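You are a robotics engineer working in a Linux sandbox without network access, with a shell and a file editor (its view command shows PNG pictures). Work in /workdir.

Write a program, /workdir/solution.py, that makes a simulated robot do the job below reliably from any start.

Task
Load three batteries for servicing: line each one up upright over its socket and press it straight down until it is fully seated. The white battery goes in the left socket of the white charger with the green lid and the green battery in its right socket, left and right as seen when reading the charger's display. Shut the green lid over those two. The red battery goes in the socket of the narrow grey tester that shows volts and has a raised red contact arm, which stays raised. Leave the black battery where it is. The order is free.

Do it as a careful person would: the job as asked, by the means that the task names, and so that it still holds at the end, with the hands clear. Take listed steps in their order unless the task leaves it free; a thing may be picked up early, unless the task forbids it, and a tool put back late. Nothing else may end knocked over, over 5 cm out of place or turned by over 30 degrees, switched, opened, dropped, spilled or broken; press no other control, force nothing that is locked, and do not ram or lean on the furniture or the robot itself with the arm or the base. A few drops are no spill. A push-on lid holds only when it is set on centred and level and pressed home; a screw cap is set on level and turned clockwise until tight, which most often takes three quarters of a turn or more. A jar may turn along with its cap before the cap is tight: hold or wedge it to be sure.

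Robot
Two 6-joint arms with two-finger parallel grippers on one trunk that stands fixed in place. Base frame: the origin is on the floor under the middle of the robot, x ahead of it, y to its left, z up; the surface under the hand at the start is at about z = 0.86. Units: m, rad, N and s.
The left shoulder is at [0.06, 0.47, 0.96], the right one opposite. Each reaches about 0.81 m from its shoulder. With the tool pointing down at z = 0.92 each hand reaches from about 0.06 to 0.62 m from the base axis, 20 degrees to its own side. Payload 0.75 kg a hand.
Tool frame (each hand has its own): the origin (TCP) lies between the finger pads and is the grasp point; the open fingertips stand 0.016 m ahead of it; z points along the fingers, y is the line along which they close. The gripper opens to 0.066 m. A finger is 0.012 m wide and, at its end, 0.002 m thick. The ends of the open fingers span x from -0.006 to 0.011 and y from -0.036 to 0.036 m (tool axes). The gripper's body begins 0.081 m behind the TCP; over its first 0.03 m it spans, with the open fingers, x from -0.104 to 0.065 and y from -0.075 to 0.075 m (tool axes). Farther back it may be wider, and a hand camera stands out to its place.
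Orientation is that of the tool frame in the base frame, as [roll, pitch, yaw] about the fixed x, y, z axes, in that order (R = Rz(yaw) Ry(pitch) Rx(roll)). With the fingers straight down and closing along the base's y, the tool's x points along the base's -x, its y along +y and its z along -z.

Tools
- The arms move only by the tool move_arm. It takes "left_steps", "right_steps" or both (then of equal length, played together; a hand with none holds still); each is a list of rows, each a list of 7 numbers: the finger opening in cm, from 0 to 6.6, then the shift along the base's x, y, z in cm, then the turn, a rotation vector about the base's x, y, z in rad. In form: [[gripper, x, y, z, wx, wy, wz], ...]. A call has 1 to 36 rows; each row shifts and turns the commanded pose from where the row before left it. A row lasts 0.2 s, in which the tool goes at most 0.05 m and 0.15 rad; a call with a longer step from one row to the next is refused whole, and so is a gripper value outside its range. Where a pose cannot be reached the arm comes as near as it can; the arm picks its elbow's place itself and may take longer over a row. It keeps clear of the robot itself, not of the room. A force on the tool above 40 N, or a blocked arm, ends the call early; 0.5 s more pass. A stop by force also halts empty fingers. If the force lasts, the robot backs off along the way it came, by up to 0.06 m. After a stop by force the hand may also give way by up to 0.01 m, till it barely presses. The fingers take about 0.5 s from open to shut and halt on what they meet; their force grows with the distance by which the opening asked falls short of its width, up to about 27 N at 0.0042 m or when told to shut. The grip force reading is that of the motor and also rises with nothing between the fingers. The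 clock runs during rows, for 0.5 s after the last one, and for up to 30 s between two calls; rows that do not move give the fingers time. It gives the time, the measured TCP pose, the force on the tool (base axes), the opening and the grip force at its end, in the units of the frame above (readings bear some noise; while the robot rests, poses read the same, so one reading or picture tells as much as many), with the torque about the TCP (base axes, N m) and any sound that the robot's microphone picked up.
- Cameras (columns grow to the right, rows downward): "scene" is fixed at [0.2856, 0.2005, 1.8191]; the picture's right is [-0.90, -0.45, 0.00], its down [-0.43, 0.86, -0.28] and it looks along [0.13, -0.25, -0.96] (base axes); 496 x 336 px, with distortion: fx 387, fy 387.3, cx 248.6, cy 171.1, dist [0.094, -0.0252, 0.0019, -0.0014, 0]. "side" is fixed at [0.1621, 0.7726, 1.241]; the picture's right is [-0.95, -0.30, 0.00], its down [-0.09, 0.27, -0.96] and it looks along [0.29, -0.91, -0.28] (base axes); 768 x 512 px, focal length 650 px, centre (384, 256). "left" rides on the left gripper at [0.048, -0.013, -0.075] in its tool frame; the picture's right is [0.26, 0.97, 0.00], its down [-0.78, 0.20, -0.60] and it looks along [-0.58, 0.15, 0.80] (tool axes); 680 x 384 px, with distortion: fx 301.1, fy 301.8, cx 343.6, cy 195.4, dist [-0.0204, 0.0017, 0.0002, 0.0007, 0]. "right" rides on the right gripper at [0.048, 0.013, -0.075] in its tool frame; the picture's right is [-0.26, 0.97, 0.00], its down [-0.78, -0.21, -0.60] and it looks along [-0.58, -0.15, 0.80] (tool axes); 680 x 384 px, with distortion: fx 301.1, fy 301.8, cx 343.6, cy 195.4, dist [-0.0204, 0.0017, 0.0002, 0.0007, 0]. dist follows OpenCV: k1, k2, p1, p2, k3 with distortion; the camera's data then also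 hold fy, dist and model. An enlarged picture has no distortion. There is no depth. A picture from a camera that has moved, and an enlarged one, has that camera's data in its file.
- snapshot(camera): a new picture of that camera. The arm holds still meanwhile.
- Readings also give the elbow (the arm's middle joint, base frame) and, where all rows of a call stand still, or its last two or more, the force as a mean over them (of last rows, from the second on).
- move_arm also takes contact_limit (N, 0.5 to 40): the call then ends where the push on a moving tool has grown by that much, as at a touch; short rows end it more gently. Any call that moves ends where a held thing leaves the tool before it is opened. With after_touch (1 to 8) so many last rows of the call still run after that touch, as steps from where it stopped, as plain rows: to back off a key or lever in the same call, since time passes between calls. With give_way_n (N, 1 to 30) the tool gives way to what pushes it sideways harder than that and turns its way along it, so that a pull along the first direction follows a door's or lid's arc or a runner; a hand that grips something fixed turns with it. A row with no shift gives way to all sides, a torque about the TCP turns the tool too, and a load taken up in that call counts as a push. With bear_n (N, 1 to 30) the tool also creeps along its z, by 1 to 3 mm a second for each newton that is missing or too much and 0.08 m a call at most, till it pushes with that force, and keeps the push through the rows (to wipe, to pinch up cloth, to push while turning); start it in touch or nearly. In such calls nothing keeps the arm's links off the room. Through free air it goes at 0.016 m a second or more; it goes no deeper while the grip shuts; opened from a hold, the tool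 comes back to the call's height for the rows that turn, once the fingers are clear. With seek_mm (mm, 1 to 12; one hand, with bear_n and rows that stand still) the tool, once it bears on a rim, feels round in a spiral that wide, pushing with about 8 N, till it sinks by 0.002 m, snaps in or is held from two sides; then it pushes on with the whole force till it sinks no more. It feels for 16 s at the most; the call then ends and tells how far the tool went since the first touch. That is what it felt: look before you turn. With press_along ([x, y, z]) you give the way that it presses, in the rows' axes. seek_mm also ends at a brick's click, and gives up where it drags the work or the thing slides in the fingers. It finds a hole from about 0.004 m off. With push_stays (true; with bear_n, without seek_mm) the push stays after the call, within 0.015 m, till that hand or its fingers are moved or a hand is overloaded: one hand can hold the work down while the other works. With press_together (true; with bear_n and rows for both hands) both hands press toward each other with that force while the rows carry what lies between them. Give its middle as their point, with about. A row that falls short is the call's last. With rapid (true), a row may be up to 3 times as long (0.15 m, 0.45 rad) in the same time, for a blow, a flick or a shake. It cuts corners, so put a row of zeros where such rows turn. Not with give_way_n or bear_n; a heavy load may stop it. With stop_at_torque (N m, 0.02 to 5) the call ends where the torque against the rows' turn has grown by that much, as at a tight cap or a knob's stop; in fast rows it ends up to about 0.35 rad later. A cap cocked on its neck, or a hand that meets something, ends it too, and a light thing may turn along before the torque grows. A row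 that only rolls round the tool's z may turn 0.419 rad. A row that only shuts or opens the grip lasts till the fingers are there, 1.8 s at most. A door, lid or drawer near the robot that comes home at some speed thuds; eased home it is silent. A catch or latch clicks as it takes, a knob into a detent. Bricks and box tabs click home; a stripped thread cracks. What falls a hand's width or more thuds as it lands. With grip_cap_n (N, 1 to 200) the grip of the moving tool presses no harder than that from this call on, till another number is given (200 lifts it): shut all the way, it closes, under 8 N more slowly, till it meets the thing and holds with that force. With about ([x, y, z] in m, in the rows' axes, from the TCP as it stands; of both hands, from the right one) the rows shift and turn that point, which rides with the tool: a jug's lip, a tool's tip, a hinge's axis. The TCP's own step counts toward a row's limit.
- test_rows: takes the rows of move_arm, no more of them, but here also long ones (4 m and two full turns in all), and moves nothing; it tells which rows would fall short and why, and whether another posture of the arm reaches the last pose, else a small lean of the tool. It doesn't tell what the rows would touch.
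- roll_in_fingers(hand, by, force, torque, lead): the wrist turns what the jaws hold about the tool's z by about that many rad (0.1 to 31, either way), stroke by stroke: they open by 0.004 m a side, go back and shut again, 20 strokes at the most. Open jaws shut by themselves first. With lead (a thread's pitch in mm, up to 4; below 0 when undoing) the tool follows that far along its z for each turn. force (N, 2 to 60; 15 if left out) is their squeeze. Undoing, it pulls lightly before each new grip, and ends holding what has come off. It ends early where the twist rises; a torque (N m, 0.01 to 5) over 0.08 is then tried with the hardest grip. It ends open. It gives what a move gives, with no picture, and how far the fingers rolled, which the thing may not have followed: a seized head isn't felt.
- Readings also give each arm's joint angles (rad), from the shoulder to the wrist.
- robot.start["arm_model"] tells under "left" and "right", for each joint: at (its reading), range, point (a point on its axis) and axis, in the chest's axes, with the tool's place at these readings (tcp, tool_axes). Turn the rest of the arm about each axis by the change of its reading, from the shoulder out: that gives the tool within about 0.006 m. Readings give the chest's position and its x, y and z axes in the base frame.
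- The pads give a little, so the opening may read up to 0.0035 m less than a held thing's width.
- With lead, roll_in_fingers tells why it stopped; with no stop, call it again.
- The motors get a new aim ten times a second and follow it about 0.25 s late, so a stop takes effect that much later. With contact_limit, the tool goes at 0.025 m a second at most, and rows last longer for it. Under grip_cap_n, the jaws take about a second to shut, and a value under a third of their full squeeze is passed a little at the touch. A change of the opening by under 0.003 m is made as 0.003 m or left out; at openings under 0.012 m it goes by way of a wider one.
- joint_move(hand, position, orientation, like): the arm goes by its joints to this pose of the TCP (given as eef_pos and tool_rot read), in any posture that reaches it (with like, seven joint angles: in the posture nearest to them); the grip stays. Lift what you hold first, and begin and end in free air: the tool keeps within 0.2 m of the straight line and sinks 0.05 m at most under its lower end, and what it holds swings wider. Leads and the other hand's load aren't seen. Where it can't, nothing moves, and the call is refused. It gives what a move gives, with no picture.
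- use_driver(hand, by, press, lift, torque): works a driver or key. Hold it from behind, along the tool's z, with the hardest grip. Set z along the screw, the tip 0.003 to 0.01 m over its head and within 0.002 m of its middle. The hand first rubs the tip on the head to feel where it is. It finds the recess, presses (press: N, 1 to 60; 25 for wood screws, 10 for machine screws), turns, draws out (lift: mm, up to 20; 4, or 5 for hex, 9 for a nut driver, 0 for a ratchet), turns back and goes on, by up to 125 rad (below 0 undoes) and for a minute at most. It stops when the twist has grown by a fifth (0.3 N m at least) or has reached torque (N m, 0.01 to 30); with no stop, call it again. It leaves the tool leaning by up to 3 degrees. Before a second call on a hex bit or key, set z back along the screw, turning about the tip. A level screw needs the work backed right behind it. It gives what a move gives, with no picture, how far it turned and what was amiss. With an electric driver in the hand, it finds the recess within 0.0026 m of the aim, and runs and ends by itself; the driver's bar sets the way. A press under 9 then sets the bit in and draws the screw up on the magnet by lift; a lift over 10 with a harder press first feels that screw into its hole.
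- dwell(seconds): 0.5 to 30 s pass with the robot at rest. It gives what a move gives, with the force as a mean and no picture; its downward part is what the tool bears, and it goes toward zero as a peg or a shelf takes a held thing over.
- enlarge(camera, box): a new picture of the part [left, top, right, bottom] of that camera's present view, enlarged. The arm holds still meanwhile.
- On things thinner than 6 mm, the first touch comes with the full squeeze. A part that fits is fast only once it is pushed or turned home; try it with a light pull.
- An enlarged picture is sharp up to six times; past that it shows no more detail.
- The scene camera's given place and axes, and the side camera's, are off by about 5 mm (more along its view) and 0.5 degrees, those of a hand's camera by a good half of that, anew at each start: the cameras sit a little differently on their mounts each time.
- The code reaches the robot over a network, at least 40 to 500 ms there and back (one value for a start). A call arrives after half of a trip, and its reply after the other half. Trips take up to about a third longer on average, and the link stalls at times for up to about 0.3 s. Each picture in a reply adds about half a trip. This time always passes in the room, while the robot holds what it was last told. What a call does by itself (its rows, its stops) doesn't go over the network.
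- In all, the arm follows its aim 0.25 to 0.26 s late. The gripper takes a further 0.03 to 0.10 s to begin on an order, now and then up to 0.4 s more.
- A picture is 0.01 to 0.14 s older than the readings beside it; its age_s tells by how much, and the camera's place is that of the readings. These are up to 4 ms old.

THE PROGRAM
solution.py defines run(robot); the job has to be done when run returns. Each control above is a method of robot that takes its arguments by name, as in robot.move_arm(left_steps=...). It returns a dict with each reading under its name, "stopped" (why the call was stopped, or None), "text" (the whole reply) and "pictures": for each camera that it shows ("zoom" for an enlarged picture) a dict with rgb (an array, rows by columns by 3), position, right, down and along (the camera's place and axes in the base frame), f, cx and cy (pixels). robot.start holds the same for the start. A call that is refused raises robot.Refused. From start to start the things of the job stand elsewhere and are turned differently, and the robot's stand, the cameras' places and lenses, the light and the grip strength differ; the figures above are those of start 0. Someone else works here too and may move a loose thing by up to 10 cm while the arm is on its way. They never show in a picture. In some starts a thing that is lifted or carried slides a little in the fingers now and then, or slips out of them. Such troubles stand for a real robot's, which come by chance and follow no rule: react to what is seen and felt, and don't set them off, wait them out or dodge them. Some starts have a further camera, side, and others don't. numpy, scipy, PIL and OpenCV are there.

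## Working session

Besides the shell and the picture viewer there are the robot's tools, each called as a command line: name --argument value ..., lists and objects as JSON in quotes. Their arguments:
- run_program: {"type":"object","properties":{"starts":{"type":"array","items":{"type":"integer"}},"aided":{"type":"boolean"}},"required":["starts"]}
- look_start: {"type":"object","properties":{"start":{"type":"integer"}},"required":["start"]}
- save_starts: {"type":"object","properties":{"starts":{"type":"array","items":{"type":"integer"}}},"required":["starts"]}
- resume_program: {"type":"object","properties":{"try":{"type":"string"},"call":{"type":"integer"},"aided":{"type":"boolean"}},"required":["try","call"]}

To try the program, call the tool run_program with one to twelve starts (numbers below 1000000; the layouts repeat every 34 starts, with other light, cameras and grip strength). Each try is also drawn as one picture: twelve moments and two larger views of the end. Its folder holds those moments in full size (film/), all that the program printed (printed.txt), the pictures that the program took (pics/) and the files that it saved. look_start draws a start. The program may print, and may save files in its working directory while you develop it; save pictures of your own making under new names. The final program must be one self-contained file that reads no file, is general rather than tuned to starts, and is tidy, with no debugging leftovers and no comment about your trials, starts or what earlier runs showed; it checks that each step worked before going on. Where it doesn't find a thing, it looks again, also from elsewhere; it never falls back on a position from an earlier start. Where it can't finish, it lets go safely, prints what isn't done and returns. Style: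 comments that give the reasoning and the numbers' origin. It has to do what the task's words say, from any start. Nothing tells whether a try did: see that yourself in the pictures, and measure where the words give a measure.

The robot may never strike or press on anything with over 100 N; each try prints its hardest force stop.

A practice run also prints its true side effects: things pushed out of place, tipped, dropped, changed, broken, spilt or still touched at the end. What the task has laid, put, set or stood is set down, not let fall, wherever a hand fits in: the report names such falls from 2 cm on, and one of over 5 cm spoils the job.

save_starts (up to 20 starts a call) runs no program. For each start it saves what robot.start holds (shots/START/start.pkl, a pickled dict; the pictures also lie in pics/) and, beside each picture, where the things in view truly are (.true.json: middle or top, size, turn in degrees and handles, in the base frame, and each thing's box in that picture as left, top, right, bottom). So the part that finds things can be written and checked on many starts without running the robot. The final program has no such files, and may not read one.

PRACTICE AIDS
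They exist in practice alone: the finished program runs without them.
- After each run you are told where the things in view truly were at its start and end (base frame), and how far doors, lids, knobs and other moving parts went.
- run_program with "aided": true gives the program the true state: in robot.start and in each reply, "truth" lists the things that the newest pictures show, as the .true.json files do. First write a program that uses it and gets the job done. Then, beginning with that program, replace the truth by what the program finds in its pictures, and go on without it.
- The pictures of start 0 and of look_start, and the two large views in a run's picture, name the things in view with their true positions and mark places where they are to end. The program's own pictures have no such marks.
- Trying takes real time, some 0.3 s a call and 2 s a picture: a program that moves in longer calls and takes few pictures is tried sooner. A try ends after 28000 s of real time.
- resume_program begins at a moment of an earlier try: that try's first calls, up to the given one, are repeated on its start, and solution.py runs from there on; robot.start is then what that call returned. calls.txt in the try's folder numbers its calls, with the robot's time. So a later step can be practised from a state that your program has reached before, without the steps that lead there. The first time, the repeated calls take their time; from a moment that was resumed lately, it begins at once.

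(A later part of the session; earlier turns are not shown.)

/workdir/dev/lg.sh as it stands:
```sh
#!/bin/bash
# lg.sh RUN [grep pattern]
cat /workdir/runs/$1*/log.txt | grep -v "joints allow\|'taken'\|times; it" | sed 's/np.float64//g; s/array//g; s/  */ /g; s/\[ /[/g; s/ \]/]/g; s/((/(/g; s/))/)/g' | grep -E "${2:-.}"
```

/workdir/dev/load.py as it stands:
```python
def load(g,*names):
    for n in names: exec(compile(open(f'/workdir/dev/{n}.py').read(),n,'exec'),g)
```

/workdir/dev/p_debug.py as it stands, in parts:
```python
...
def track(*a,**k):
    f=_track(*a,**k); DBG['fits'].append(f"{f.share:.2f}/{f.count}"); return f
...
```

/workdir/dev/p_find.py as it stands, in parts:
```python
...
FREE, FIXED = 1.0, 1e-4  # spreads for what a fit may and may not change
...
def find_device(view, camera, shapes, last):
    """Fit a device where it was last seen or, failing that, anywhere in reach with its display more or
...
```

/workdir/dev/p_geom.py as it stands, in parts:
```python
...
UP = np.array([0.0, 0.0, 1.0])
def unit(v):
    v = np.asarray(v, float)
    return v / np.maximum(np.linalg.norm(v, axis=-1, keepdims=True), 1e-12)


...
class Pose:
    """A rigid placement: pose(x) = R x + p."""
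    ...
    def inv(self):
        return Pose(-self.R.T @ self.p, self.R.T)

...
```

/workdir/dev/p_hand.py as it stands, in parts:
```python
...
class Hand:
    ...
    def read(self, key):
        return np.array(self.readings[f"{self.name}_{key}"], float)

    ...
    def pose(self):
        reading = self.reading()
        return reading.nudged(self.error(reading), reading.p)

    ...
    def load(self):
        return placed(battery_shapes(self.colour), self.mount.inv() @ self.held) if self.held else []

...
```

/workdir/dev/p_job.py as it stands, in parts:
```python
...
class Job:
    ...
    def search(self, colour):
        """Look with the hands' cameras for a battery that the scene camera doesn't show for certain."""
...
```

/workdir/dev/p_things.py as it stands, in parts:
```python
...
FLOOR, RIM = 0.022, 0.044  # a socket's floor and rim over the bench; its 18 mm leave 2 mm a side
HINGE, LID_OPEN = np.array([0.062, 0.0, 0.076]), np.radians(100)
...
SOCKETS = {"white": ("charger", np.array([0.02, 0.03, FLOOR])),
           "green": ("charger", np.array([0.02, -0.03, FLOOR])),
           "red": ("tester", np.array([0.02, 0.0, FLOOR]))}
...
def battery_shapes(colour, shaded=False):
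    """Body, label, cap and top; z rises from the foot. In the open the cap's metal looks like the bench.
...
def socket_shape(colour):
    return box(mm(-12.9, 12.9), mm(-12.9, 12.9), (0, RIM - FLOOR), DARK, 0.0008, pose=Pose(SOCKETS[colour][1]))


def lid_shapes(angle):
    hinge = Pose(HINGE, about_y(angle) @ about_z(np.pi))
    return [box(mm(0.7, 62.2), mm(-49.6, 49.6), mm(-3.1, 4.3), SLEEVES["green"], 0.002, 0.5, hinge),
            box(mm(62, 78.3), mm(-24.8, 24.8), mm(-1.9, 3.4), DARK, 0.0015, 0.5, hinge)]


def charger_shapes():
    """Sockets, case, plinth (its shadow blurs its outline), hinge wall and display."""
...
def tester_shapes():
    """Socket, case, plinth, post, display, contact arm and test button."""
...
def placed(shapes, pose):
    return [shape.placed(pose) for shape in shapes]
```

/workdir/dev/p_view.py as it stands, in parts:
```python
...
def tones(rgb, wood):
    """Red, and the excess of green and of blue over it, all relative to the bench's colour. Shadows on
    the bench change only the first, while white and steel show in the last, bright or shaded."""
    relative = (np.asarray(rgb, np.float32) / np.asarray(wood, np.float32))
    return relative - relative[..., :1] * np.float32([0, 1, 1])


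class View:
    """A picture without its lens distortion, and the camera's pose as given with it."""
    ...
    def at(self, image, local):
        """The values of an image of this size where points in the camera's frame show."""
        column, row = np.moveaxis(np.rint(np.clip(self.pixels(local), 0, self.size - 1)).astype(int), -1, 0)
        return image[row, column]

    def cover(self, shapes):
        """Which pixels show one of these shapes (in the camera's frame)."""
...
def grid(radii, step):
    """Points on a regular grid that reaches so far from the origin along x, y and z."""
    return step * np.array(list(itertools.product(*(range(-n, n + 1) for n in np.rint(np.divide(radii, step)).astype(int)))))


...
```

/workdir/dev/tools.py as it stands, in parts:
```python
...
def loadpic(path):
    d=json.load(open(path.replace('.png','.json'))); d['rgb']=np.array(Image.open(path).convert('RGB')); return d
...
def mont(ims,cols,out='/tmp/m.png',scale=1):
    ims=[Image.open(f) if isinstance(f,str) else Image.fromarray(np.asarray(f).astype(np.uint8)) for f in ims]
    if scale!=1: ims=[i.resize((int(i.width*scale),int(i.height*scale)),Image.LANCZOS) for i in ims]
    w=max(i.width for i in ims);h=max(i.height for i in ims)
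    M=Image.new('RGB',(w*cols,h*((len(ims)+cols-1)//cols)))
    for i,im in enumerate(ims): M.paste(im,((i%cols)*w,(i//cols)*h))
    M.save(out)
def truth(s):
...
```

```bash
cd /workdir; dev/lg.sh 017_start961 'survey|plan|rest|INJECT|SETBACK|lowered|!!' | cut -c1-330; echo; dev/lg.sh 017_start320 'survey|plan|rest|INJECT|SETBACK|lowered|!!' | cut -c1-330
```

```text
[5] survey {'charger': ([554.2, -55.3]), (0.2), 'tester': ([453.9, 113.9]), (0.4)} lid 100 {'white': ([369.7, 14.2]), 0.4, ''), 'green': ([459. , -116.2]), 0.84, ''), 'red': ([378. , 324.8]), 0.46, ''), 'black': ([345.7, -75.4]), 0.64, '')} 4
[7] plan white right lean 45 heading 27 
[19] INJECT drop white [367.9 13.3 886.8]
[27] survey {'charger': ([554.2, -55.3]), (0.2), 'tester': ([453.9, 113.9]), (0.3)} lid 100 {'white': ([368.9, 13.5]), 0.46, ''), 'green': ([459. , -116.3]), 0.87, ''), 'red': ([378.1, 324.8]), 0.55, ''), 'black': ([345.6, -75.4]), 0.69, '')} 4
[29] plan green right lean 35 heading 22 
[38] INJECT drop green [457.5 -119.4 888.6]
[46] survey {'charger': ([554.2, -55.3]), (0.2), 'tester': ([453.9, 113.8]), (0.3)} lid 100 {'white': ([368.9, 13.4]), 0.43, ''), 'green': ([458.1, -118.2]), 0.79, ''), 'red': ([378.2, 324.7]), 0.59, ''), 'black': ([345.7, -75.4]), 0.7, '')} 4
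[48] plan red left lean 20 heading 55 
[58] INJECT drop red [375. 327.3 895.9]
[65] survey {'charger': ([554.2, -55.3]), (0.2), 'tester': ([453.9, 113.9]), (0.3)} lid 100 {'white': ([368.9, 13.4]), 0.51, ''), 'green': ([458.1, -118.3]), 0.85, ''), 'red': ([371., 328.]), 0.6, 'LYING'), 'black': ([345.6, -75.5]), 0.67, '')} 4
[67] plan white right lean 45 heading 27 
[102] lowered to -0.2 (0.1,0.9,21.3|5) (0.6,-0.5,17.9|3) (0.8,-1.4,12.7|3) (0.2,-1.8,6.0|2) (-0.5,-0.6,6.3|-1) (-0.3,-0.1,6.9|-0) (0.3,0.7,7.0|1) (1.1,0.8,7.4|5) (-0.4,0.7,2.9|2) (-0.2,0.7,1.0|5) (0.8,1.1,0.2|8) (0.8,0.9,0.2|4) (0.4,0.4,-0.2|10) (-0.7,-1.1,0.1|2)
[112] survey {'charger': ([554.2, -55.5]), (0.3), 'tester': ([453.9, 113.9]), (0.2)} lid 100 {'green': ([458.1, -118.3]), 0.86, ''), 'red': ([370.9, 328.]), 0.61, 'LYING'), 'black': ([345.6, -75.4]), 0.7, '')} 3
[114] plan green right lean 35 heading 21 
[150] lowered to 0.2 (0.9,1.3,30.4|6) (0.5,0.3,26.3|5) (0.3,-0.4,25.2|4) (0.6,-0.1,20.6|5) (-0.6,-0.8,15.4|5) (0.9,-1.8,13.4|6) (0.6,-0.6,10.2|4) (0.1,-0.3,8.4|4) (-0.6,0.1,5.3|2) (-0.7,0.2,3.8|5) (0.1,0.1,1.7|6) (0.8,0.2,0.4|8) (0.8,0.3,0.4|6) (1.0,0.3,0.3|8) (1.1,0.2,0.3|5) (1.1,0.2,0.2|12) (-1.3,-1.2,0.5|-0)
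[160] survey {'charger': ([554.3, -55.4]), (0.4), 'tester': ([453.9, 113.9]), (0.3)} lid 100 {'red': ([370.9, 328.]), 0.61, 'LYING'), 'black': ([345.6, -75.4]), 0.69, '')} 2
[201] !! move_arm None {'heard': 'thud'}
[215] survey {'charger': ([554.4, -55.8]), (0.4), 'tester': ([453.9, 113.9]), (0.3)} lid 0 {'red': ([370.9, 328.]), 0.61, 'LYING'), 'black': ([345.7, -75.4]), 0.65, '')} 2
[217] plan red left lean 60 heading -193 LYING
[228] rest red [350. -220. 860.] axis [0. 0. 100.] hd -47
[231] !! move_arm None {'left hand out of reach, approached as far as the arm can': 'row 4 (row 4: the arm is stretched; short by 0.011 m and 0.07 rad)'}
[247] lowered to -0.3 (-1.0,-1.2,5.4|2) (-1.0,-0.3,3.5|2) (-0.8,0.5,1.1|3) (0.4,0.7,1.1|4) (1.3,-0.2,0.2|5) (1.2,-0.7,0.0|6) (0.8,-0.8,-0.1|4) (0.7,-0.2,-0.1|6) (0.2,-0.5,-0.3|6) (-0.1,-0.1,-0.3|7) (-0.1,-0.0,-0.3|9) (-0.7,0.7,0.1|3)
[256] survey {'charger': ([554.5, -55.8]), (0.4), 'tester': ([453.9, 113.8]), (0.3)} lid 0 {'red': ([348.9, -217.3]), 0.67, ''), 'black': ([345.7, -75.3]), 0.68, '')} 2
[258] plan red right lean 45 heading 11 
[298] lowered to -0.0 (-0.1,0.2,28.6|1) (-0.9,1.0,21.8|-2) (-0.7,0.7,13.4|3) (0.3,0.3,10.2|4) (0.2,-0.2,0.2|4) (0.6,0.3,0.3|4) (0.4,0.2,0.2|5) (-0.1,-0.6,0.3|-2) (-0.2,-0.6,0.4|-3) (0.5,0.3,-0.1|6) (0.7,0.3,-0.2|8) (0.6,0.3,-0.2|6) (-0.1,-0.3,0.2|2) (-0.1,-0.3,0.2|5) (0.0,0.4,-0.0|11) (-1.8,-1.2,0.5|-2)
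[306] survey {'charger': ([554.5, -55.7]), (0.4), 'tester': ([453.8, 113.8]), (0.3)} lid 0 {'black': ([345.6, -75.4]), 0.7, '')} 1

[5] survey {'charger': ([549.7, -96.6]), (-0.3), 'tester': ([449.9, 73.1]), (0.2)} lid 100 {'white': ([464.3, -0.8]), 0.48, ''), 'green': ([363.4, -147.2]), 0.73, ''), 'red': ([469.8, 187.5]), 0.64, ''), 'black': ([339.6, -117.]), 0.69, '')} 4
[7] plan white right lean 35 heading 69 
[22] INJECT drop white [461.6 -1.9 882.7]
[30] survey {'charger': ([549.7, -96.7]), (-0.3), 'tester': ([449.8, 73.1]), (0.2)} lid 100 {'white': ([461.6, -2.4]), 0.45, ''), 'green': ([363.4, -147.1]), 0.82, ''), 'red': ([469.8, 187.5]), 0.67, ''), 'black': ([339.6, -117.]), 0.73, '')} 4
[32] plan green right lean 25 heading 117 
[41] INJECT drop green [358.7 -148.6 890.4]
[49] survey {'charger': ([549.7, -96.7]), (-0.3), 'tester': ([449.9, 73.1]), (0.2)} lid 100 {'white': ([461.7, -2.4]), 0.44, ''), 'green': ([352.6, -148.7]), 0.94, 'LYING'), 'red': ([469.8, 187.5]), 0.68, ''), 'black': ([339.6, -117.]), 0.74, '')} 5
[51] plan red left lean 15 heading -25 
[63] INJECT drop red [469. 188.1 890.9]
[70] survey {'charger': ([549.7, -96.7]), (-0.2), 'tester': ([449.8, 73.]), (0.4)} lid 100 {'white': ([461.7, -2.4]), 0.53, ''), 'green': ([352.4, -148.6]), 0.95, 'LYING'), 'red': ([469.8, 187.6]), 0.65, ''), 'black': ([339.6, -117.]), 0.76, '')} 5
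[72] plan white right lean 35 heading 69 
[106] lowered to 0.1 (1.0,-0.6,27.8|6) (1.9,-1.9,24.1|5) (-0.2,-0.3,22.2|-1) (-0.1,-0.3,20.4|6) (-0.1,-0.2,18.3|5) (0.0,-0.2,15.0|3) (-1.2,0.7,12.1|2) (-0.7,1.0,9.9|6) (-0.5,1.5,7.3|5) (-0.8,-0.2,1.7|0) (-0.2,0.3,0.3|4) (1.8,0.7,0.5|9) (2.1,0.4,0.1|8) (1.1,-1.0,0.1|4)
[116] survey {'charger': ([549.7, -96.7]), (-0.2), 'tester': ([449.8, 73.1]), (0.1)} lid 100 {'green': ([352.5, -148.7]), 0.93, 'LYING'), 'red': ([469.8, 187.7]), 0.65, ''), 'black': ([339.6, -117.]), 0.75, '')} 4
[118] plan green right lean -50 heading -1 LYING
[130] rest green [390. -120. 860.] axis [0. 0. 100.] hd -43
[145] lowered to 6.1 (0.7,-0.1,10.0|4) (-0.3,0.0,6.5|8) (-0.3,0.3,6.5|11) (-0.3,0.5,6.4|14) (-0.3,0.9,6.3|16) (-0.3,1.1,6.3|16) (-0.3,1.3,6.4|16) (-0.1,1.2,6.2|17) (0.0,1.1,6.1|20) (-0.4,-0.2,6.6|8)
[153] survey {'charger': ([549.7, -96.7]), (-0.2), 'tester': ([449.8, 73.1]), (0.1)} lid 100 {'green': ([388.5, -128.8]), 0.81, ''), 'red': ([469.8, 187.7]), 0.66, ''), 'black': ([339.6, -117.1]), 0.77, '')} 3
[155] plan red left lean 15 heading -25 
[185] lowered to -0.3 (1.5,-0.5,23.8|5) (1.2,1.1,12.8|4) (-0.7,0.1,5.2|3) (-0.8,-0.5,0.3|2) (-0.2,-0.8,-0.3|2) (-0.4,-0.6,-0.4|6) (-0.2,-0.5,-0.5|6) (-0.9,0.9,-0.2|-2) (0.2,1.5,-0.2|2) (0.6,0.7,-0.4|-3) (1.7,-0.4,-0.2|0) (1.8,-0.5,-0.3|8) (0.6,0.6,5.7|-4)
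[212] lowered to -0.5 (-0.4,0.5,28.5|2) (-0.5,0.3,28.7|-2) (0.5,-0.3,29.3|2) (-0.1,0.2,29.3|-7) (0.1,0.1,29.5|1) (0.7,-0.1,29.6|7) (-0.7,-0.1,28.5|-1) (-0.0,0.0,26.8|2) (0.7,0.6,23.5|1) (1.6,-0.7,23.5|7) (-0.9,1.4,14.7|6) (0.2,-0.5,12.4|5) (0.1,-0.5,10.6|5) (-1.3,0.1,6.0|-1) (-1.3,-0.1,6.0|-0) (0.0,-1.7,4.4|5) (0.2,-0.2,2.6|5) (
[220] survey {'charger': ([549.7, -96.6]), (-0.2), 'tester': ([449.9, 73.1]), (0.1)} lid 100 {'green': ([388.5, -128.8]), 0.82, ''), 'black': ([339.5, -117.]), 0.72, '')} 2
[222] plan green right lean 25 heading -34 
[257] lowered to 0.6 (1.3,-0.4,29.1|5) (1.2,-0.8,25.0|6) (-0.1,-0.3,22.0|-2) (1.3,-0.8,19.1|6) (-0.6,-0.6,16.1|-3) (0.4,0.6,12.0|5) (-0.5,1.1,7.7|5) (-0.7,0.9,4.6|5) (-0.2,1.2,3.8|5) (0.7,-1.2,2.5|4) (0.8,-0.2,0.7|10) (1.0,-0.2,0.6|13) (0.3,-0.7,0.6|2)
[265] survey {'charger': ([549.7, -96.7]), (-0.3), 'tester': ([449.8, 73.]), (0.1)} lid 100 {'black': ([339.6, -117.]), 0.73, '')} 1
[303] !! move_arm None {'heard': 'thud'}
[317] survey {'charger': ([549.8, -96.6]), (-0.0), 'tester': ([449.8, 73.1]), (0.0)} lid 0 {'black': ([339.6, -117.]), 0.73, '')} 1
```

View /workdir/runs/017_start320/film.png

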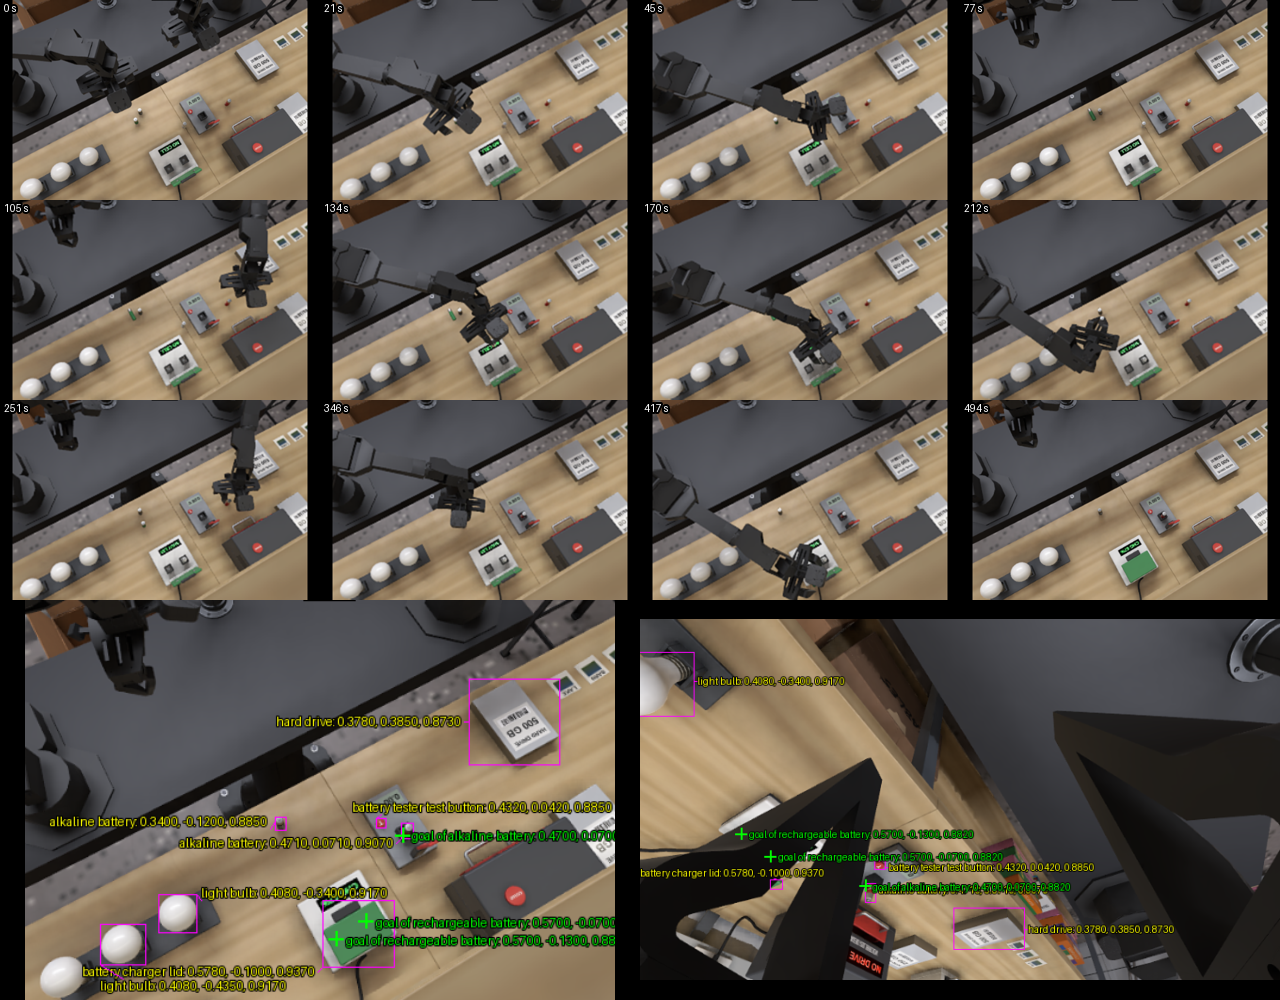

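```bash
cd /workdir; ls runs/017_start320/pics | grep png | tr '\n' ' '; echo; ls runs/017_start961/pics | grep png | tr '\n' ' '; echo; dev/lg.sh 017_start320 | sed -n '/^\[116\]/,/^\[153\]/p' | cut -c1-250;  dev/lg.sh 017_start961 | sed -n '/^\[215\]/,/^\[256\]/p' | cut -c1-250
```

```text
000_left.png 000_right.png 000_scene.png 000_side.png 004_scene.png 005_zoom.png 007_zoom.png 008_zoom.png 009_zoom.png 012_right.png 016_right.png 022_right.png 025_right.png 035_scene.png 036_zoom.png 037_zoom.png 038_zoom.png 039_zoom.png 043_right.png 045_right.png 048_right.png 058_scene.png 059_zoom.png 060_zoom.png 061_zoom.png 062_zoom.png 065_left.png 067_left.png 071_left.png 074_left.png 083_scene.png 084_zoom.png 085_zoom.png 086_zoom.png 087_zoom.png 090_right.png 092_right.png 095_right.png 100_right.png 104_right.png 108_right.png 111_right.png 128_right.png 136_scene.png 137_zoom.png 138_zoom.png 139_zoom.png 140_zoom.png 144_right.png 146_right.png 149_right.png 154_right.png 159_right.png 178_scene.png 179_zoom.png 180_zoom.png 181_zoom.png 182_zoom.png 184_left.png 186_left.png 189_left.png 193_left.png 196_left.png 199_left.png 201_left.png 216_left.png 219_left.png 245_left.png 251_scene.png 252_zoom.png 253_zoom.png 254_zoom.png 256_right.png 259_right.png 261_right.png 266_right.png 271_right.png 274_right.png 278_right.png 292_right.png 299_scene.png 300_zoom.png 301_zoom.png 302_zoom.png 305_right.png 307_right.png 354_scene.png 355_zoom.png 356_zoom.png 357_zoom.png 
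000_left.png 000_right.png 000_scene.png 000_side.png 004_scene.png 005_zoom.png 007_zoom.png 008_zoom.png 009_zoom.png 012_right.png 016_right.png 019_right.png 022_right.png 032_scene.png 033_zoom.png 034_zoom.png 035_zoom.png 036_zoom.png 041_right.png 043_right.png 046_right.png 056_scene.png 057_zoom.png 058_zoom.png 059_zoom.png 060_zoom.png 063_left.png 066_left.png 068_left.png 071_left.png 080_scene.png 081_zoom.png 082_zoom.png 083_zoom.png 084_zoom.png 088_right.png 090_right.png 092_right.png 100_right.png 104_right.png 107_right.png 109_right.png 126_right.png 134_scene.png 135_zoom.png 136_zoom.png 137_zoom.png 138_zoom.png 141_right.png 144_right.png 146_right.png 151_right.png 154_right.png 157_right.png 160_right.png 179_right.png 187_scene.png 188_zoom.png 189_zoom.png 190_zoom.png 191_zoom.png 194_right.png 196_right.png 247_scene.png 248_zoom.png 249_zoom.png 250_zoom.png 251_zoom.png 256_left.png 258_left.png 260_left.png 263_left.png 269_left.png 292_scene.png 293_zoom.png 294_zoom.png 295_zoom.png 298_right.png 300_right.png 302_right.png 306_right.png 311_right.png 315_right.png 318_right.png 338_right.png 344_scene.png 345_zoom.png 346_zoom.png 347_zoom.png 
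[116] survey {'charger': ([549.7, -96.7]), (-0.2), 'tester': ([449.8, 73.1]), (0.1)} lid 100 {'green': ([352.5, -148.7]), 0.93, 'LYING'), 'red': ([469.8, 187.7]), 0.65, ''), 'black': ([339.6, -117.]), 0.75, '')} 4
[118] plan green right lean -50 heading -1 LYING
[121] battery green 0.85/46 [2.4 7.4 3.7] pad-axis [-112.5 11.1 61.7]
[123] battery green 0.82/66 [-0.6 -0. 0.1] pad-axis [-71.8 1.2 22.1]
[126] battery green 0.87/82 [0.2 -0.3 -0.2] pad-axis [-47.5 0.4 5.3]
[130] load green 0.86/65 d=[-1.9 -0. 1.2] r=[0.2 0.5 0.2] est mid-sock [-239.8 -24.5 35.2] lean [-57.3 1.5] err [-0.8 0.5 -0.8] tilt 90
[130] rest green [390. -120. 860.] axis [0. 0. 100.] hd -43
[134] load green 0.77/64 d=[-0.1 -0. 0.4] r=[0.1 0.3 0.1] est mid-sock [-177.4 7.1 25.3] lean [0.1 -0.3] err [0.6 8.1 7.3] tilt 0
[145] lowered to 6.1 (0.7,-0.1,10.0|4) (-0.3,0.0,6.5|8) (-0.3,0.3,6.5|11) (-0.3,0.5,6.4|14) (-0.3,0.9,6.3|16) (-0.3,1.1,6.3|16) (-0.3,1.3,6.4|16) (-0.1,1.2,6.2|17) (0.0,1.1,6.1|20) (-0.4,-0.2,6.6|8)
[153] survey {'charger': ([549.7, -96.7]), (-0.2), 'tester': ([449.8, 73.1]), (0.1)} lid 100 {'green': ([388.5, -128.8]), 0.81, ''), 'red': ([469.8, 187.7]), 0.66, ''), 'black': ([339.6, -117.1]), 0.77, '')} 3
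[215] survey {'charger': ([554.4, -55.8]), (0.4), 'tester': ([453.9, 113.9]), (0.3)} lid 0 {'red': ([370.9, 328.]), 0.61, 'LYING'), 'black': ([345.7, -75.4]), 0.65, '')} 2
[217] plan red left lean 60 heading -193 LYING
[221] battery red 0.72/57 [0.2 0.3 -2.8] pad-axis [-67.5 16.5 81.7]
[223] battery red 0.81/90 [-0.7 0.5 -0.1] pad-axis [-51.5 12.6 35.4]
[225] battery red 0.82/102 [0.1 0.2 0.4] pad-axis [-45.2 10.3 6.2]
[228] load red 0.93/105 d=[0.1 -0.9 -0.4] r=[0.2 -0.3 -0.4] est mid-sock [-131.2 222.2 25.3] lean [-55.7 13.3] err [-1.2 -0.8 0.3] tilt 89
[228] rest red [350. -220. 860.] axis [0. 0. 100.] hd -47
[231] !! move_arm None {'left hand out of reach, approached as far as the arm can': 'row 4 (row 4: the arm is stretched; short by 0.011 m and 0.07 rad)'}
[233] load red 0.86/106 d=[0.2 0.1 0.4] r=[-0. 0.1 0.1] est mid-sock [-123.4 -330.8 21.4] lean [0.1 -0.5] err [2.6 -1.8 0.4] tilt 2
[247] lowered to -0.3 (-1.0,-1.2,5.4|2) (-1.0,-0.3,3.5|2) (-0.8,0.5,1.1|3) (0.4,0.7,1.1|4) (1.3,-0.2,0.2|5) (1.2,-0.7,0.0|6) (0.8,-0.8,-0.1|4) (0.7,-0.2,-0.1|6) (0.2,-0.5,-0.3|6) (-0.1,-0.1,-0.3|7) (-0.1,-0.0,-0.3|9) (-0.7,0.7,0.1|3)
[256] survey {'charger': ([554.5, -55.8]), (0.4), 'tester': ([453.9, 113.8]), (0.3)} lid 0 {'red': ([348.9, -217.3]), 0.67, ''), 'black': ([345.7, -75.3]), 0.68, '')} 2
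```

```bash
cd /workdir; cat > /tmp/a.py <<'E'
exec(open('dev/rep.py').read())
A='runs/017_start320/pics/';B='runs/017_start961/pics/'
mont([A+'137_zoom.png',B+'248_zoom.png',A+'144_right.png',A+'146_right.png',B+'256_left.png',B+'258_left.png'],2)
print(Image.open(A+'137_zoom.png').size)
E
python3 /tmp/a.py
```

```text
(496, 331)
```

View /tmp/m.png

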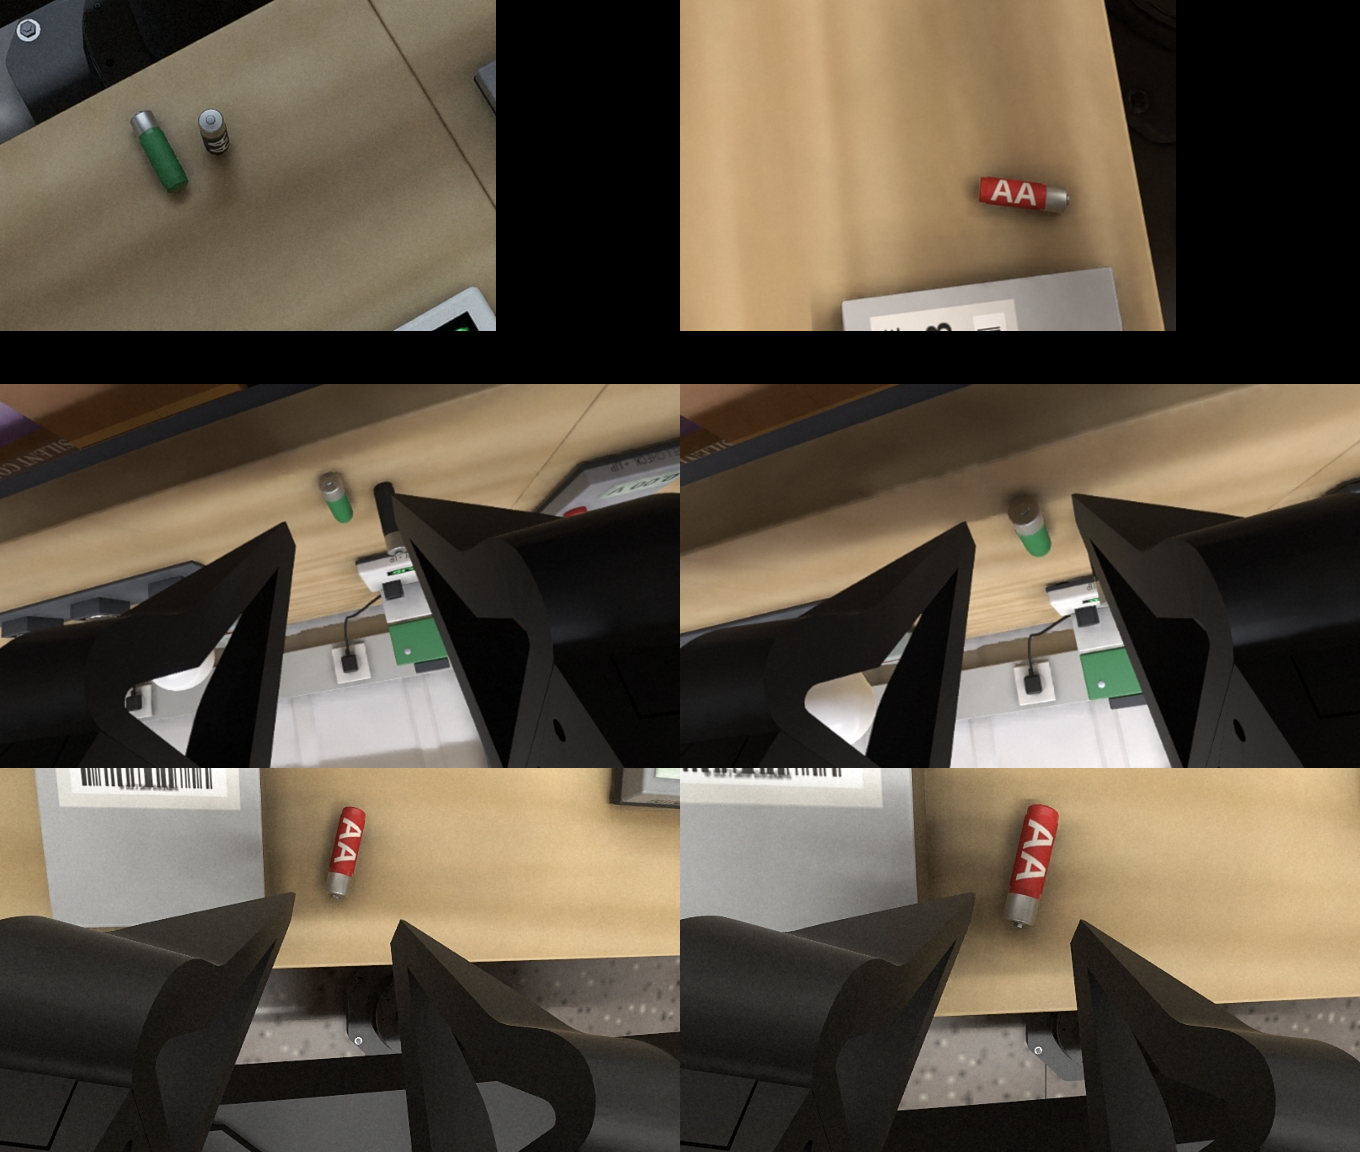

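```bash
cd /workdir; cat > /tmp/a.py <<'E'
exec(open('dev/rep.py').read())
A='runs/017_start320/pics/';B='runs/017_start961/pics/'
fs=[A+'%03d_zoom.png'%n for n in (86,139,253,301,87,254)]+[B+'%03d_zoom.png'%n for n in (83,137,190,250,84,347)]
mont([np.array(Image.open(f).convert('RGB'))[80:250,140:360] for f in fs],4,scale=1.5)
E
python3 /tmp/a.py
```

```text
(no output)
```

View /tmp/m.png

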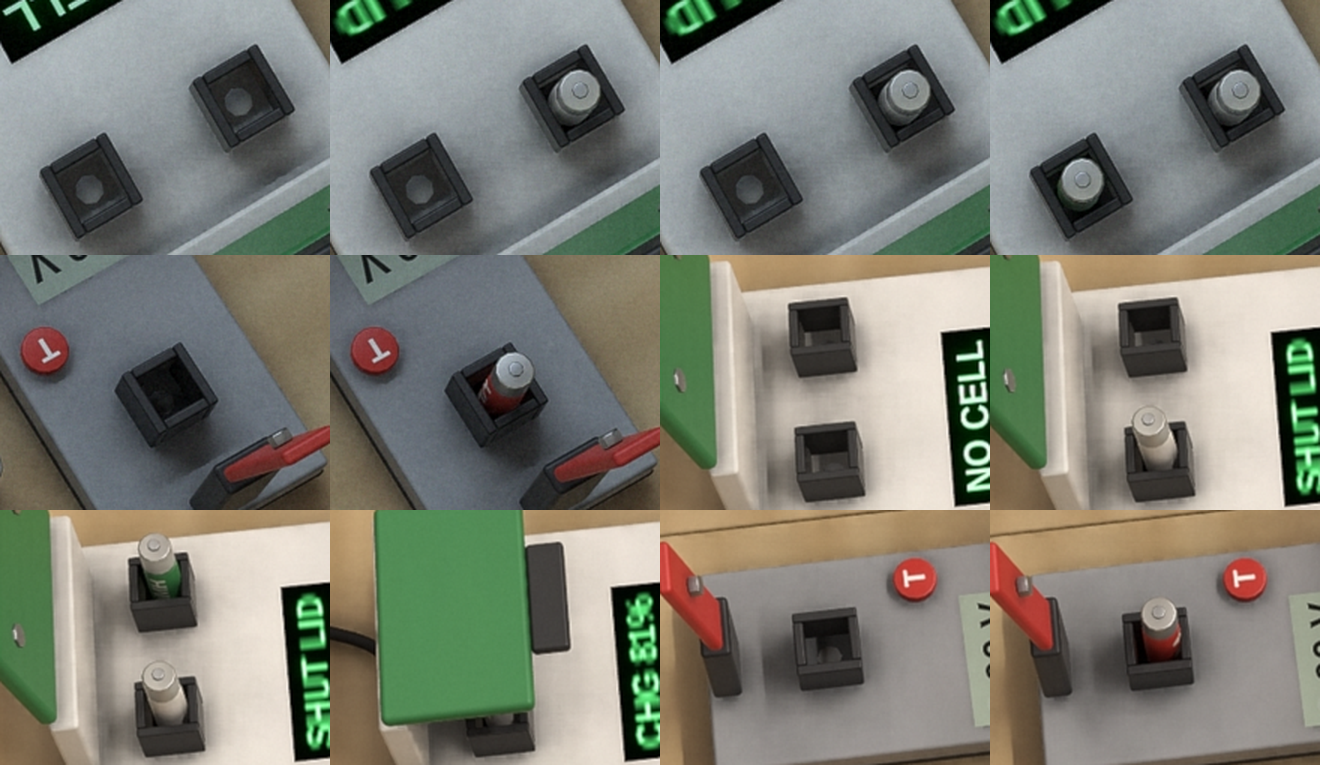

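```bash
cd /workdir; cat > dev/t_sock.py <<'E'
exec(open('dev/rep.py').read())
def filled(view,place,colour):
    eye=view.given.inv()
    socket=socket_shape(colour).placed(eye@place)
    # mouth
    pts=(eye@place)(SOCKETS[colour][1]+(RIM-FLOOR)*UP+grid((0.004,0.004,0),0.001))
    t=view.at(view.tones,pts); lab=view.at(view.labels,pts)
    a=np.mean((t[:,0]>0.65)|(lab==1)|(lab==2))
    return a,np.percentile(t[:,0],[25,50,75])
for d in sorted(glob.glob('runs/'+sys.argv[1]+'*')):
    S=pickle.load(open(d+'/surveys.pkl','rb'))
    fs=sorted(glob.glob(d+'/pics/*.png'),key=lambda f:int(os.path.basename(f).split('_')[0]))
    groups=[]
    for f in fs[4:]:
        if 'scene' in f: groups.append([f])
        elif 'zoom' in f: groups[-1].append(f)
    for n,g in zip(sorted(S),groups):
        s=S[n]; out=[]
        for colour,(dev,_) in SOCKETS.items():
            if dev=='charger' and s['lid']<1: continue
            v=View(loadpic(g[-2 if dev=='charger' else -1]))
            a,p=filled(v,Pose(*s['places'][dev]),colour)
            out.append(f"{colour} {'IN ' if colour in s['seated'] else 'out'} {a:.2f} {np.round(p,2)}")
        print(d[-4:],n,' | '.join(out))
E
python3 dev/t_sock.py 017
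```

```text
t320 5 white out 0.07 [0.3  0.44 0.52] | green out 0.04 [0.31 0.45 0.53] | red out 0.00 [0.1  0.11 0.14]
t320 30 white out 0.05 [0.29 0.43 0.52] | green out 0.04 [0.31 0.46 0.55] | red out 0.00 [0.1  0.12 0.16]
t320 49 white out 0.05 [0.29 0.44 0.53] | green out 0.02 [0.31 0.47 0.55] | red out 0.00 [0.09 0.12 0.16]
t320 70 white out 0.04 [0.29 0.42 0.52] | green out 0.07 [0.3  0.46 0.54] | red out 0.00 [0.09 0.12 0.15]
t320 116 white IN  0.96 [1.03 1.07 1.1 ] | green out 0.06 [0.31 0.47 0.56] | red out 0.00 [0.08 0.11 0.15]
t320 153 white IN  0.98 [1.02 1.06 1.09] | green out 0.09 [0.3  0.46 0.55] | red out 0.00 [0.09 0.12 0.15]
t320 220 white IN  0.96 [1.02 1.06 1.09] | green out 0.04 [0.3  0.46 0.54] | red IN  0.58 [0.48 0.55 0.75]
t320 265 white IN  0.98 [1.02 1.07 1.1 ] | green IN  1.00 [1.02 1.07 1.1 ] | red IN  0.60 [0.5  0.56 0.74]
t320 317 red IN  0.60 [0.49 0.55 0.75]
t961 5 white out 0.00 [0.11 0.13 0.27] | green out 0.00 [0.12 0.13 0.14] | red out 0.00 [0.1  0.12 0.17]
t961 27 white out 0.00 [0.12 0.13 0.29] | green out 0.00 [0.12 0.13 0.15] | red out 0.00 [0.1  0.11 0.17]
t961 46 white out 0.00 [0.12 0.13 0.28] | green out 0.00 [0.12 0.13 0.14] | red out 0.00 [0.1  0.11 0.17]
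t961 65 white out 0.00 [0.12 0.13 0.28] | green out 0.00 [0.12 0.13 0.14] | red out 0.00 [0.09 0.12 0.16]
t961 112 white IN  0.84 [0.7  0.78 0.89] | green out 0.00 [0.1  0.12 0.13] | red out 0.00 [0.09 0.12 0.16]
t961 160 white IN  0.83 [0.69 0.78 0.9 ] | green IN  0.41 [0.25 0.34 0.51] | red out 0.00 [0.09 0.12 0.16]
t961 215 red out 0.00 [0.09 0.11 0.17]
t961 256 red out 0.00 [0.09 0.11 0.16]
t961 306 red IN  0.67 [0.44 0.5  0.58]
```

```bash
cd /workdir; python3 - <<'E'
import re
s=open('dev/t_sock.py').read()
a=s.index('def filled'); b=s.index('for d in')
s=s[:a]+'''def filled(view,place,colour):
    eye=view.given.inv(); dev=SOCKETS[colour][0]
    shapes=charger_shapes()+lid_shapes(LID_OPEN) if dev=='charger' else tester_shapes()
    P=find_device(view,view.given,shapes,place); place=P.pose
    others=placed(shapes,eye@place); pose=eye@place@Pose(SOCKETS[colour][1])
    fit=track(view,battery_shapes(colour,True),[pose],grid((.002,.002,0),.001)@pose.R.T,(.001,.001,.001,.03,.03,FIXED),others)
    socket=[socket_shape(colour).placed(eye@place)]
    mask=view.cover(placed(battery_shapes(colour),fit.pose)[2:])&view.cover(socket)
    mask2=view.cover(placed(battery_shapes(colour),pose)[2:])&view.cover(socket)
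    rest=view.cover(socket)&~view.cover(placed(battery_shapes(colour),pose))
    return fit.share,np.r_[P.share,np.mean(view.tones[mask,0]),np.mean(view.tones[mask2,0]),np.median(view.tones[rest,0]),mask2.sum()]
'''+s[b:]
open('dev/t_sock.py','w').write(s)
E
python3 dev/t_sock.py 017 | sed 's/  */ /g'
```

```text
t320 5 white out 0.38 [ 0.84 0.35 0.34 0.36 707. ] | green out 0.57 [ 0.84 0.39 0.39 0.35 699. ] | red out 0.28 [ 0.75 0.17 0.19 0.28 661. ]
t320 30 white out 0.46 [ 0.84 0.36 0.34 0.36 707. ] | green out 0.64 [ 0.84 0.39 0.38 0.36 701. ] | red out 0.28 [ 0.74 0.2 0.19 0.28 657. ]
t320 49 white out 0.42 [ 0.84 0.36 0.34 0.36 707. ] | green out 0.61 [ 0.84 0.39 0.39 0.36 701. ] | red out 0.25 [ 0.74 0.19 0.19 0.28 657. ]
t320 70 white out 0.39 [ 0.84 0.37 0.33 0.36 707. ] | green out 0.61 [ 0.84 0.39 0.39 0.35 701. ] | red out 0.33 [ 0.75 0.19 0.19 0.28 654. ]
t320 116 white IN 0.85 [ 0.82 0.98 0.95 0.33 707. ] | green out 0.57 [ 0.82 0.4 0.39 0.37 699. ] | red out 0.21 [ 0.79 0.18 0.19 0.28 656. ]
t320 153 white IN 0.85 [ 0.81 0.97 0.94 0.31 707. ] | green out 0.63 [ 0.81 0.39 0.39 0.36 701. ] | red out 0.30 [ 0.78 0.18 0.18 0.27 654. ]
t320 220 white IN 0.85 [ 0.82 0.97 0.94 0.31 707. ] | green out 0.56 [ 0.82 0.39 0.38 0.35 699. ] | red IN 0.89 [ 0.73 0.89 0.87 0.26 656. ]
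t320 265 white IN 0.80 [ 0.82 0.98 0.95 0.32 707. ] | green IN 0.99 [ 0.82 1. 0.98 0.29 699. ] | red IN 0.89 [ 0.73 0.89 0.87 0.26 656. ]
t320 317 red IN 0.89 [ 0.73 0.89 0.86 0.26 659. ]
t961 5 white out 0.37 [ 0.94 0.22 0.24 0.34 387. ] | green out 0.22 [ 0.94 0.29 0.29 0.34 326. ] | red out 0.27 [ 0.84 0.21 0.22 0.31 520. ]
t961 27 white out 0.36 [ 0.94 0.23 0.24 0.34 387. ] | green out 0.20 [ 0.94 0.3 0.3 0.34 326. ] | red out 0.24 [ 0.83 0.21 0.22 0.31 520. ]
t961 46 white out 0.35 [ 0.94 0.23 0.24 0.33 387. ] | green out 0.22 [ 0.94 0.28 0.29 0.33 323. ] | red out 0.27 [ 0.84 0.21 0.22 0.31 519. ]
t961 65 white out 0.37 [ 0.94 0.23 0.24 0.33 387. ] | green out 0.20 [ 0.94 0.29 0.29 0.33 323. ] | red out 0.28 [ 0.84 0.21 0.22 0.31 520. ]
t961 112 white IN 0.82 [ 0.93 0.86 0.8 0.31 387. ] | green out 0.24 [ 0.93 0.29 0.29 0.34 326. ] | red out 0.25 [ 0.84 0.21 0.22 0.31 520. ]
t961 160 white IN 0.81 [ 0.91 0.85 0.79 0.31 381. ] | green IN 0.79 [ 0.91 0.77 0.64 0.29 322. ] | red out 0.21 [ 0.84 0.21 0.22 0.31 520. ]
t961 215 red out 0.22 [ 0.83 0.21 0.22 0.31 520. ]
t961 256 red out 0.24 [ 0.84 0.21 0.21 0.3 520. ]
t961 306 red IN 0.91 [ 0.82 0.82 0.69 0.28 523. ]
```

```bash
cd /workdir; cat > /tmp/a.py <<'E'
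exec(open('dev/rep.py').read())
out=[]
for s in range(34):
    t=truth(s); p=loadpic(f'shots/{s}/pics/000_scene.png'); c=np.array(p['position'])
    a=[np.degrees(np.arccos(unit(c-t[k]-[.02,0,.05])[2])) for k in('charger','tester')]
    out.append(f"{s}:{a[0]:.0f}/{a[1]:.0f} f{p['f']:.0f} h{c[2]-.86:.2f} {np.round(c[:2],2)}")
print('\n'.join(out))
E
python3 /tmp/a.py
```

```text
0:21/12 f387 h0.96 [0.29 0.2 ]
1:3/9 f428 h0.99 [0.58 0.06]
2:20/11 f401 h0.99 [0.29 0.11]
3:7/7 f418 h0.95 [0.48 0.01]
4:14/16 f420 h0.97 [ 0.35 -0.2 ]
5:25/15 f446 h0.94 [0.26 0.29]
6:7/10 f376 h0.97 [ 0.61 -0.05]
7:3/14 f415 h0.93 [ 0.61 -0.05]
8:14/6 f446 h0.96 [0.38 0.02]
9:19/10 f404 h0.97 [0.56 0.26]
10:17/15 f323 h0.98 [ 0.29 -0.06]
11:6/19 f418 h0.90 [ 0.67 -0.23]
12:19/24 f446 h0.93 [ 0.34 -0.24]
13:15/5 f412 h0.96 [0.44 0.01]
14:8/8 f366 h0.99 [ 0.45 -0.05]
15:12/1 f345 h1.00 [0.45 0.01]
16:14/3 f431 h0.97 [0.42 0.18]
17:21/14 f409 h0.93 [0.61 0.23]
18:17/15 f390 h0.96 [ 0.29 -0.04]
19:17/10 f313 h1.00 [0.31 0.08]
20:19/9 f430 h0.92 [0.55 0.24]
21:16/10 f388 h0.95 [0.59 0.16]
22:3/15 f385 h0.94 [ 0.56 -0.19]
23:14/13 f424 h0.98 [ 0.34 -0.14]
24:21/11 f340 h0.98 [0.32 0.1 ]
25:14/7 f446 h1.33 [0.32 0.11]
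26:20/10 f337 h1.00 [0.31 0.07]
27:14/19 f446 h0.93 [ 0.39 -0.27]
28:9/18 f446 h0.94 [ 0.54 -0.21]
29:15/22 f446 h0.93 [ 0.4  -0.27]
30:29/20 f432 h1.05 [0.19 0.21]
31:8/4 f414 h0.98 [0.5  0.01]
32:7/18 f446 h0.93 [ 0.56 -0.2 ]
33:17/8 f422 h0.93 [0.54 0.17]
```

```bash
cd /workdir; for r in 014 015 017; do dev/lg.sh $r 'battery ' | awk '{print}' ; done | python3 -c "
import sys,re,numpy as np
rows=[re.search(r'battery (\w+) ([\d.]+)/(\d+) \[(.*?)\] pad-axis \[(.*?)\]',l) for l in sys.stdin]
rows=[(m[1],float(m[2]),int(m[3]),np.array(m[4].split(),float),np.array(m[5].split(),float)) for m in rows if m]
for k in range(3):
    r=rows[k::3]; print(k,len(r),'share min',sorted(round(x[1],2) for x in r)[:6],'count min',min(x[2] for x in r),'horiz',sorted(round(np.linalg.norm(x[3][:2]),1) for x in r)[-8:],'vert',sorted(round(abs(x[3][2]),1) for x in r)[-5:])
"; for r in 014 015 017; do dev/lg.sh $r '\] sight ' ; done | python3 -c "
import sys,re,numpy as np
rows=[re.search(r'sight (\w+) (\w+) ([\d.]+)/(\d+) d=\[(.*?)\] r=\[(.*?)\]',l) for l in sys.stdin]
rows=[(m[2],float(m[3]),int(m[4]),np.linalg.norm(np.array(m[5].split(),float)),np.linalg.norm(np.array(m[6].split(),float))) for m in rows if m]
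for d in('charger','tester'):
    r=[x for x in rows if x[0]==d]; print(d,len(r),sorted(x[1] for x in r)[:10],sorted(x[2] for x in r)[:5],np.round(sorted(x[3] for x in r)[-12:],0))
"
```

```text
0 62 share min [0.49, 0.67, 0.72, 0.72, 0.72, 0.74] count min 46 horiz [np.float64(6.4), np.float64(6.5), np.float64(7.1), np.float64(7.3), np.float64(7.4), np.float64(7.8), np.float64(14.5), np.float64(17.3)] vert [np.float64(3.7), np.float64(4.0), np.float64(5.1), np.float64(5.5), np.float64(14.2)]
1 62 share min [0.5, 0.66, 0.7, 0.71, 0.71, 0.72] count min 66 horiz [np.float64(1.7), np.float64(1.7), np.float64(1.7), np.float64(1.8), np.float64(1.8), np.float64(2.2), np.float64(3.0), np.float64(4.2)] vert [np.float64(1.5), np.float64(1.5), np.float64(1.8), np.float64(2.0), np.float64(2.1)]
2 62 share min [0.6, 0.66, 0.66, 0.68, 0.69, 0.69] count min 82 horiz [np.float64(1.5), np.float64(1.6), np.float64(1.7), np.float64(2.0), np.float64(2.2), np.float64(2.2), np.float64(3.2), np.float64(3.6)] vert [np.float64(1.0), np.float64(1.0), np.float64(1.2), np.float64(1.4), np.float64(1.8)]
charger 166 [0.55, 0.6, 0.61, 0.61, 0.62, 0.63, 0.63, 0.64, 0.64, 0.65] [113, 131, 132, 140, 140] [ 7.  7.  7.  7.  8.  8.  9. 12. 13. 14. 18. 22.]
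tester 70 [0.77, 0.78, 0.78, 0.79, 0.79, 0.8, 0.8, 0.81, 0.81, 0.81] [77, 99, 106, 151, 151] [ 5.  6.  6.  6.  7.  8. 10. 10. 10. 11. 14. 22.]
```

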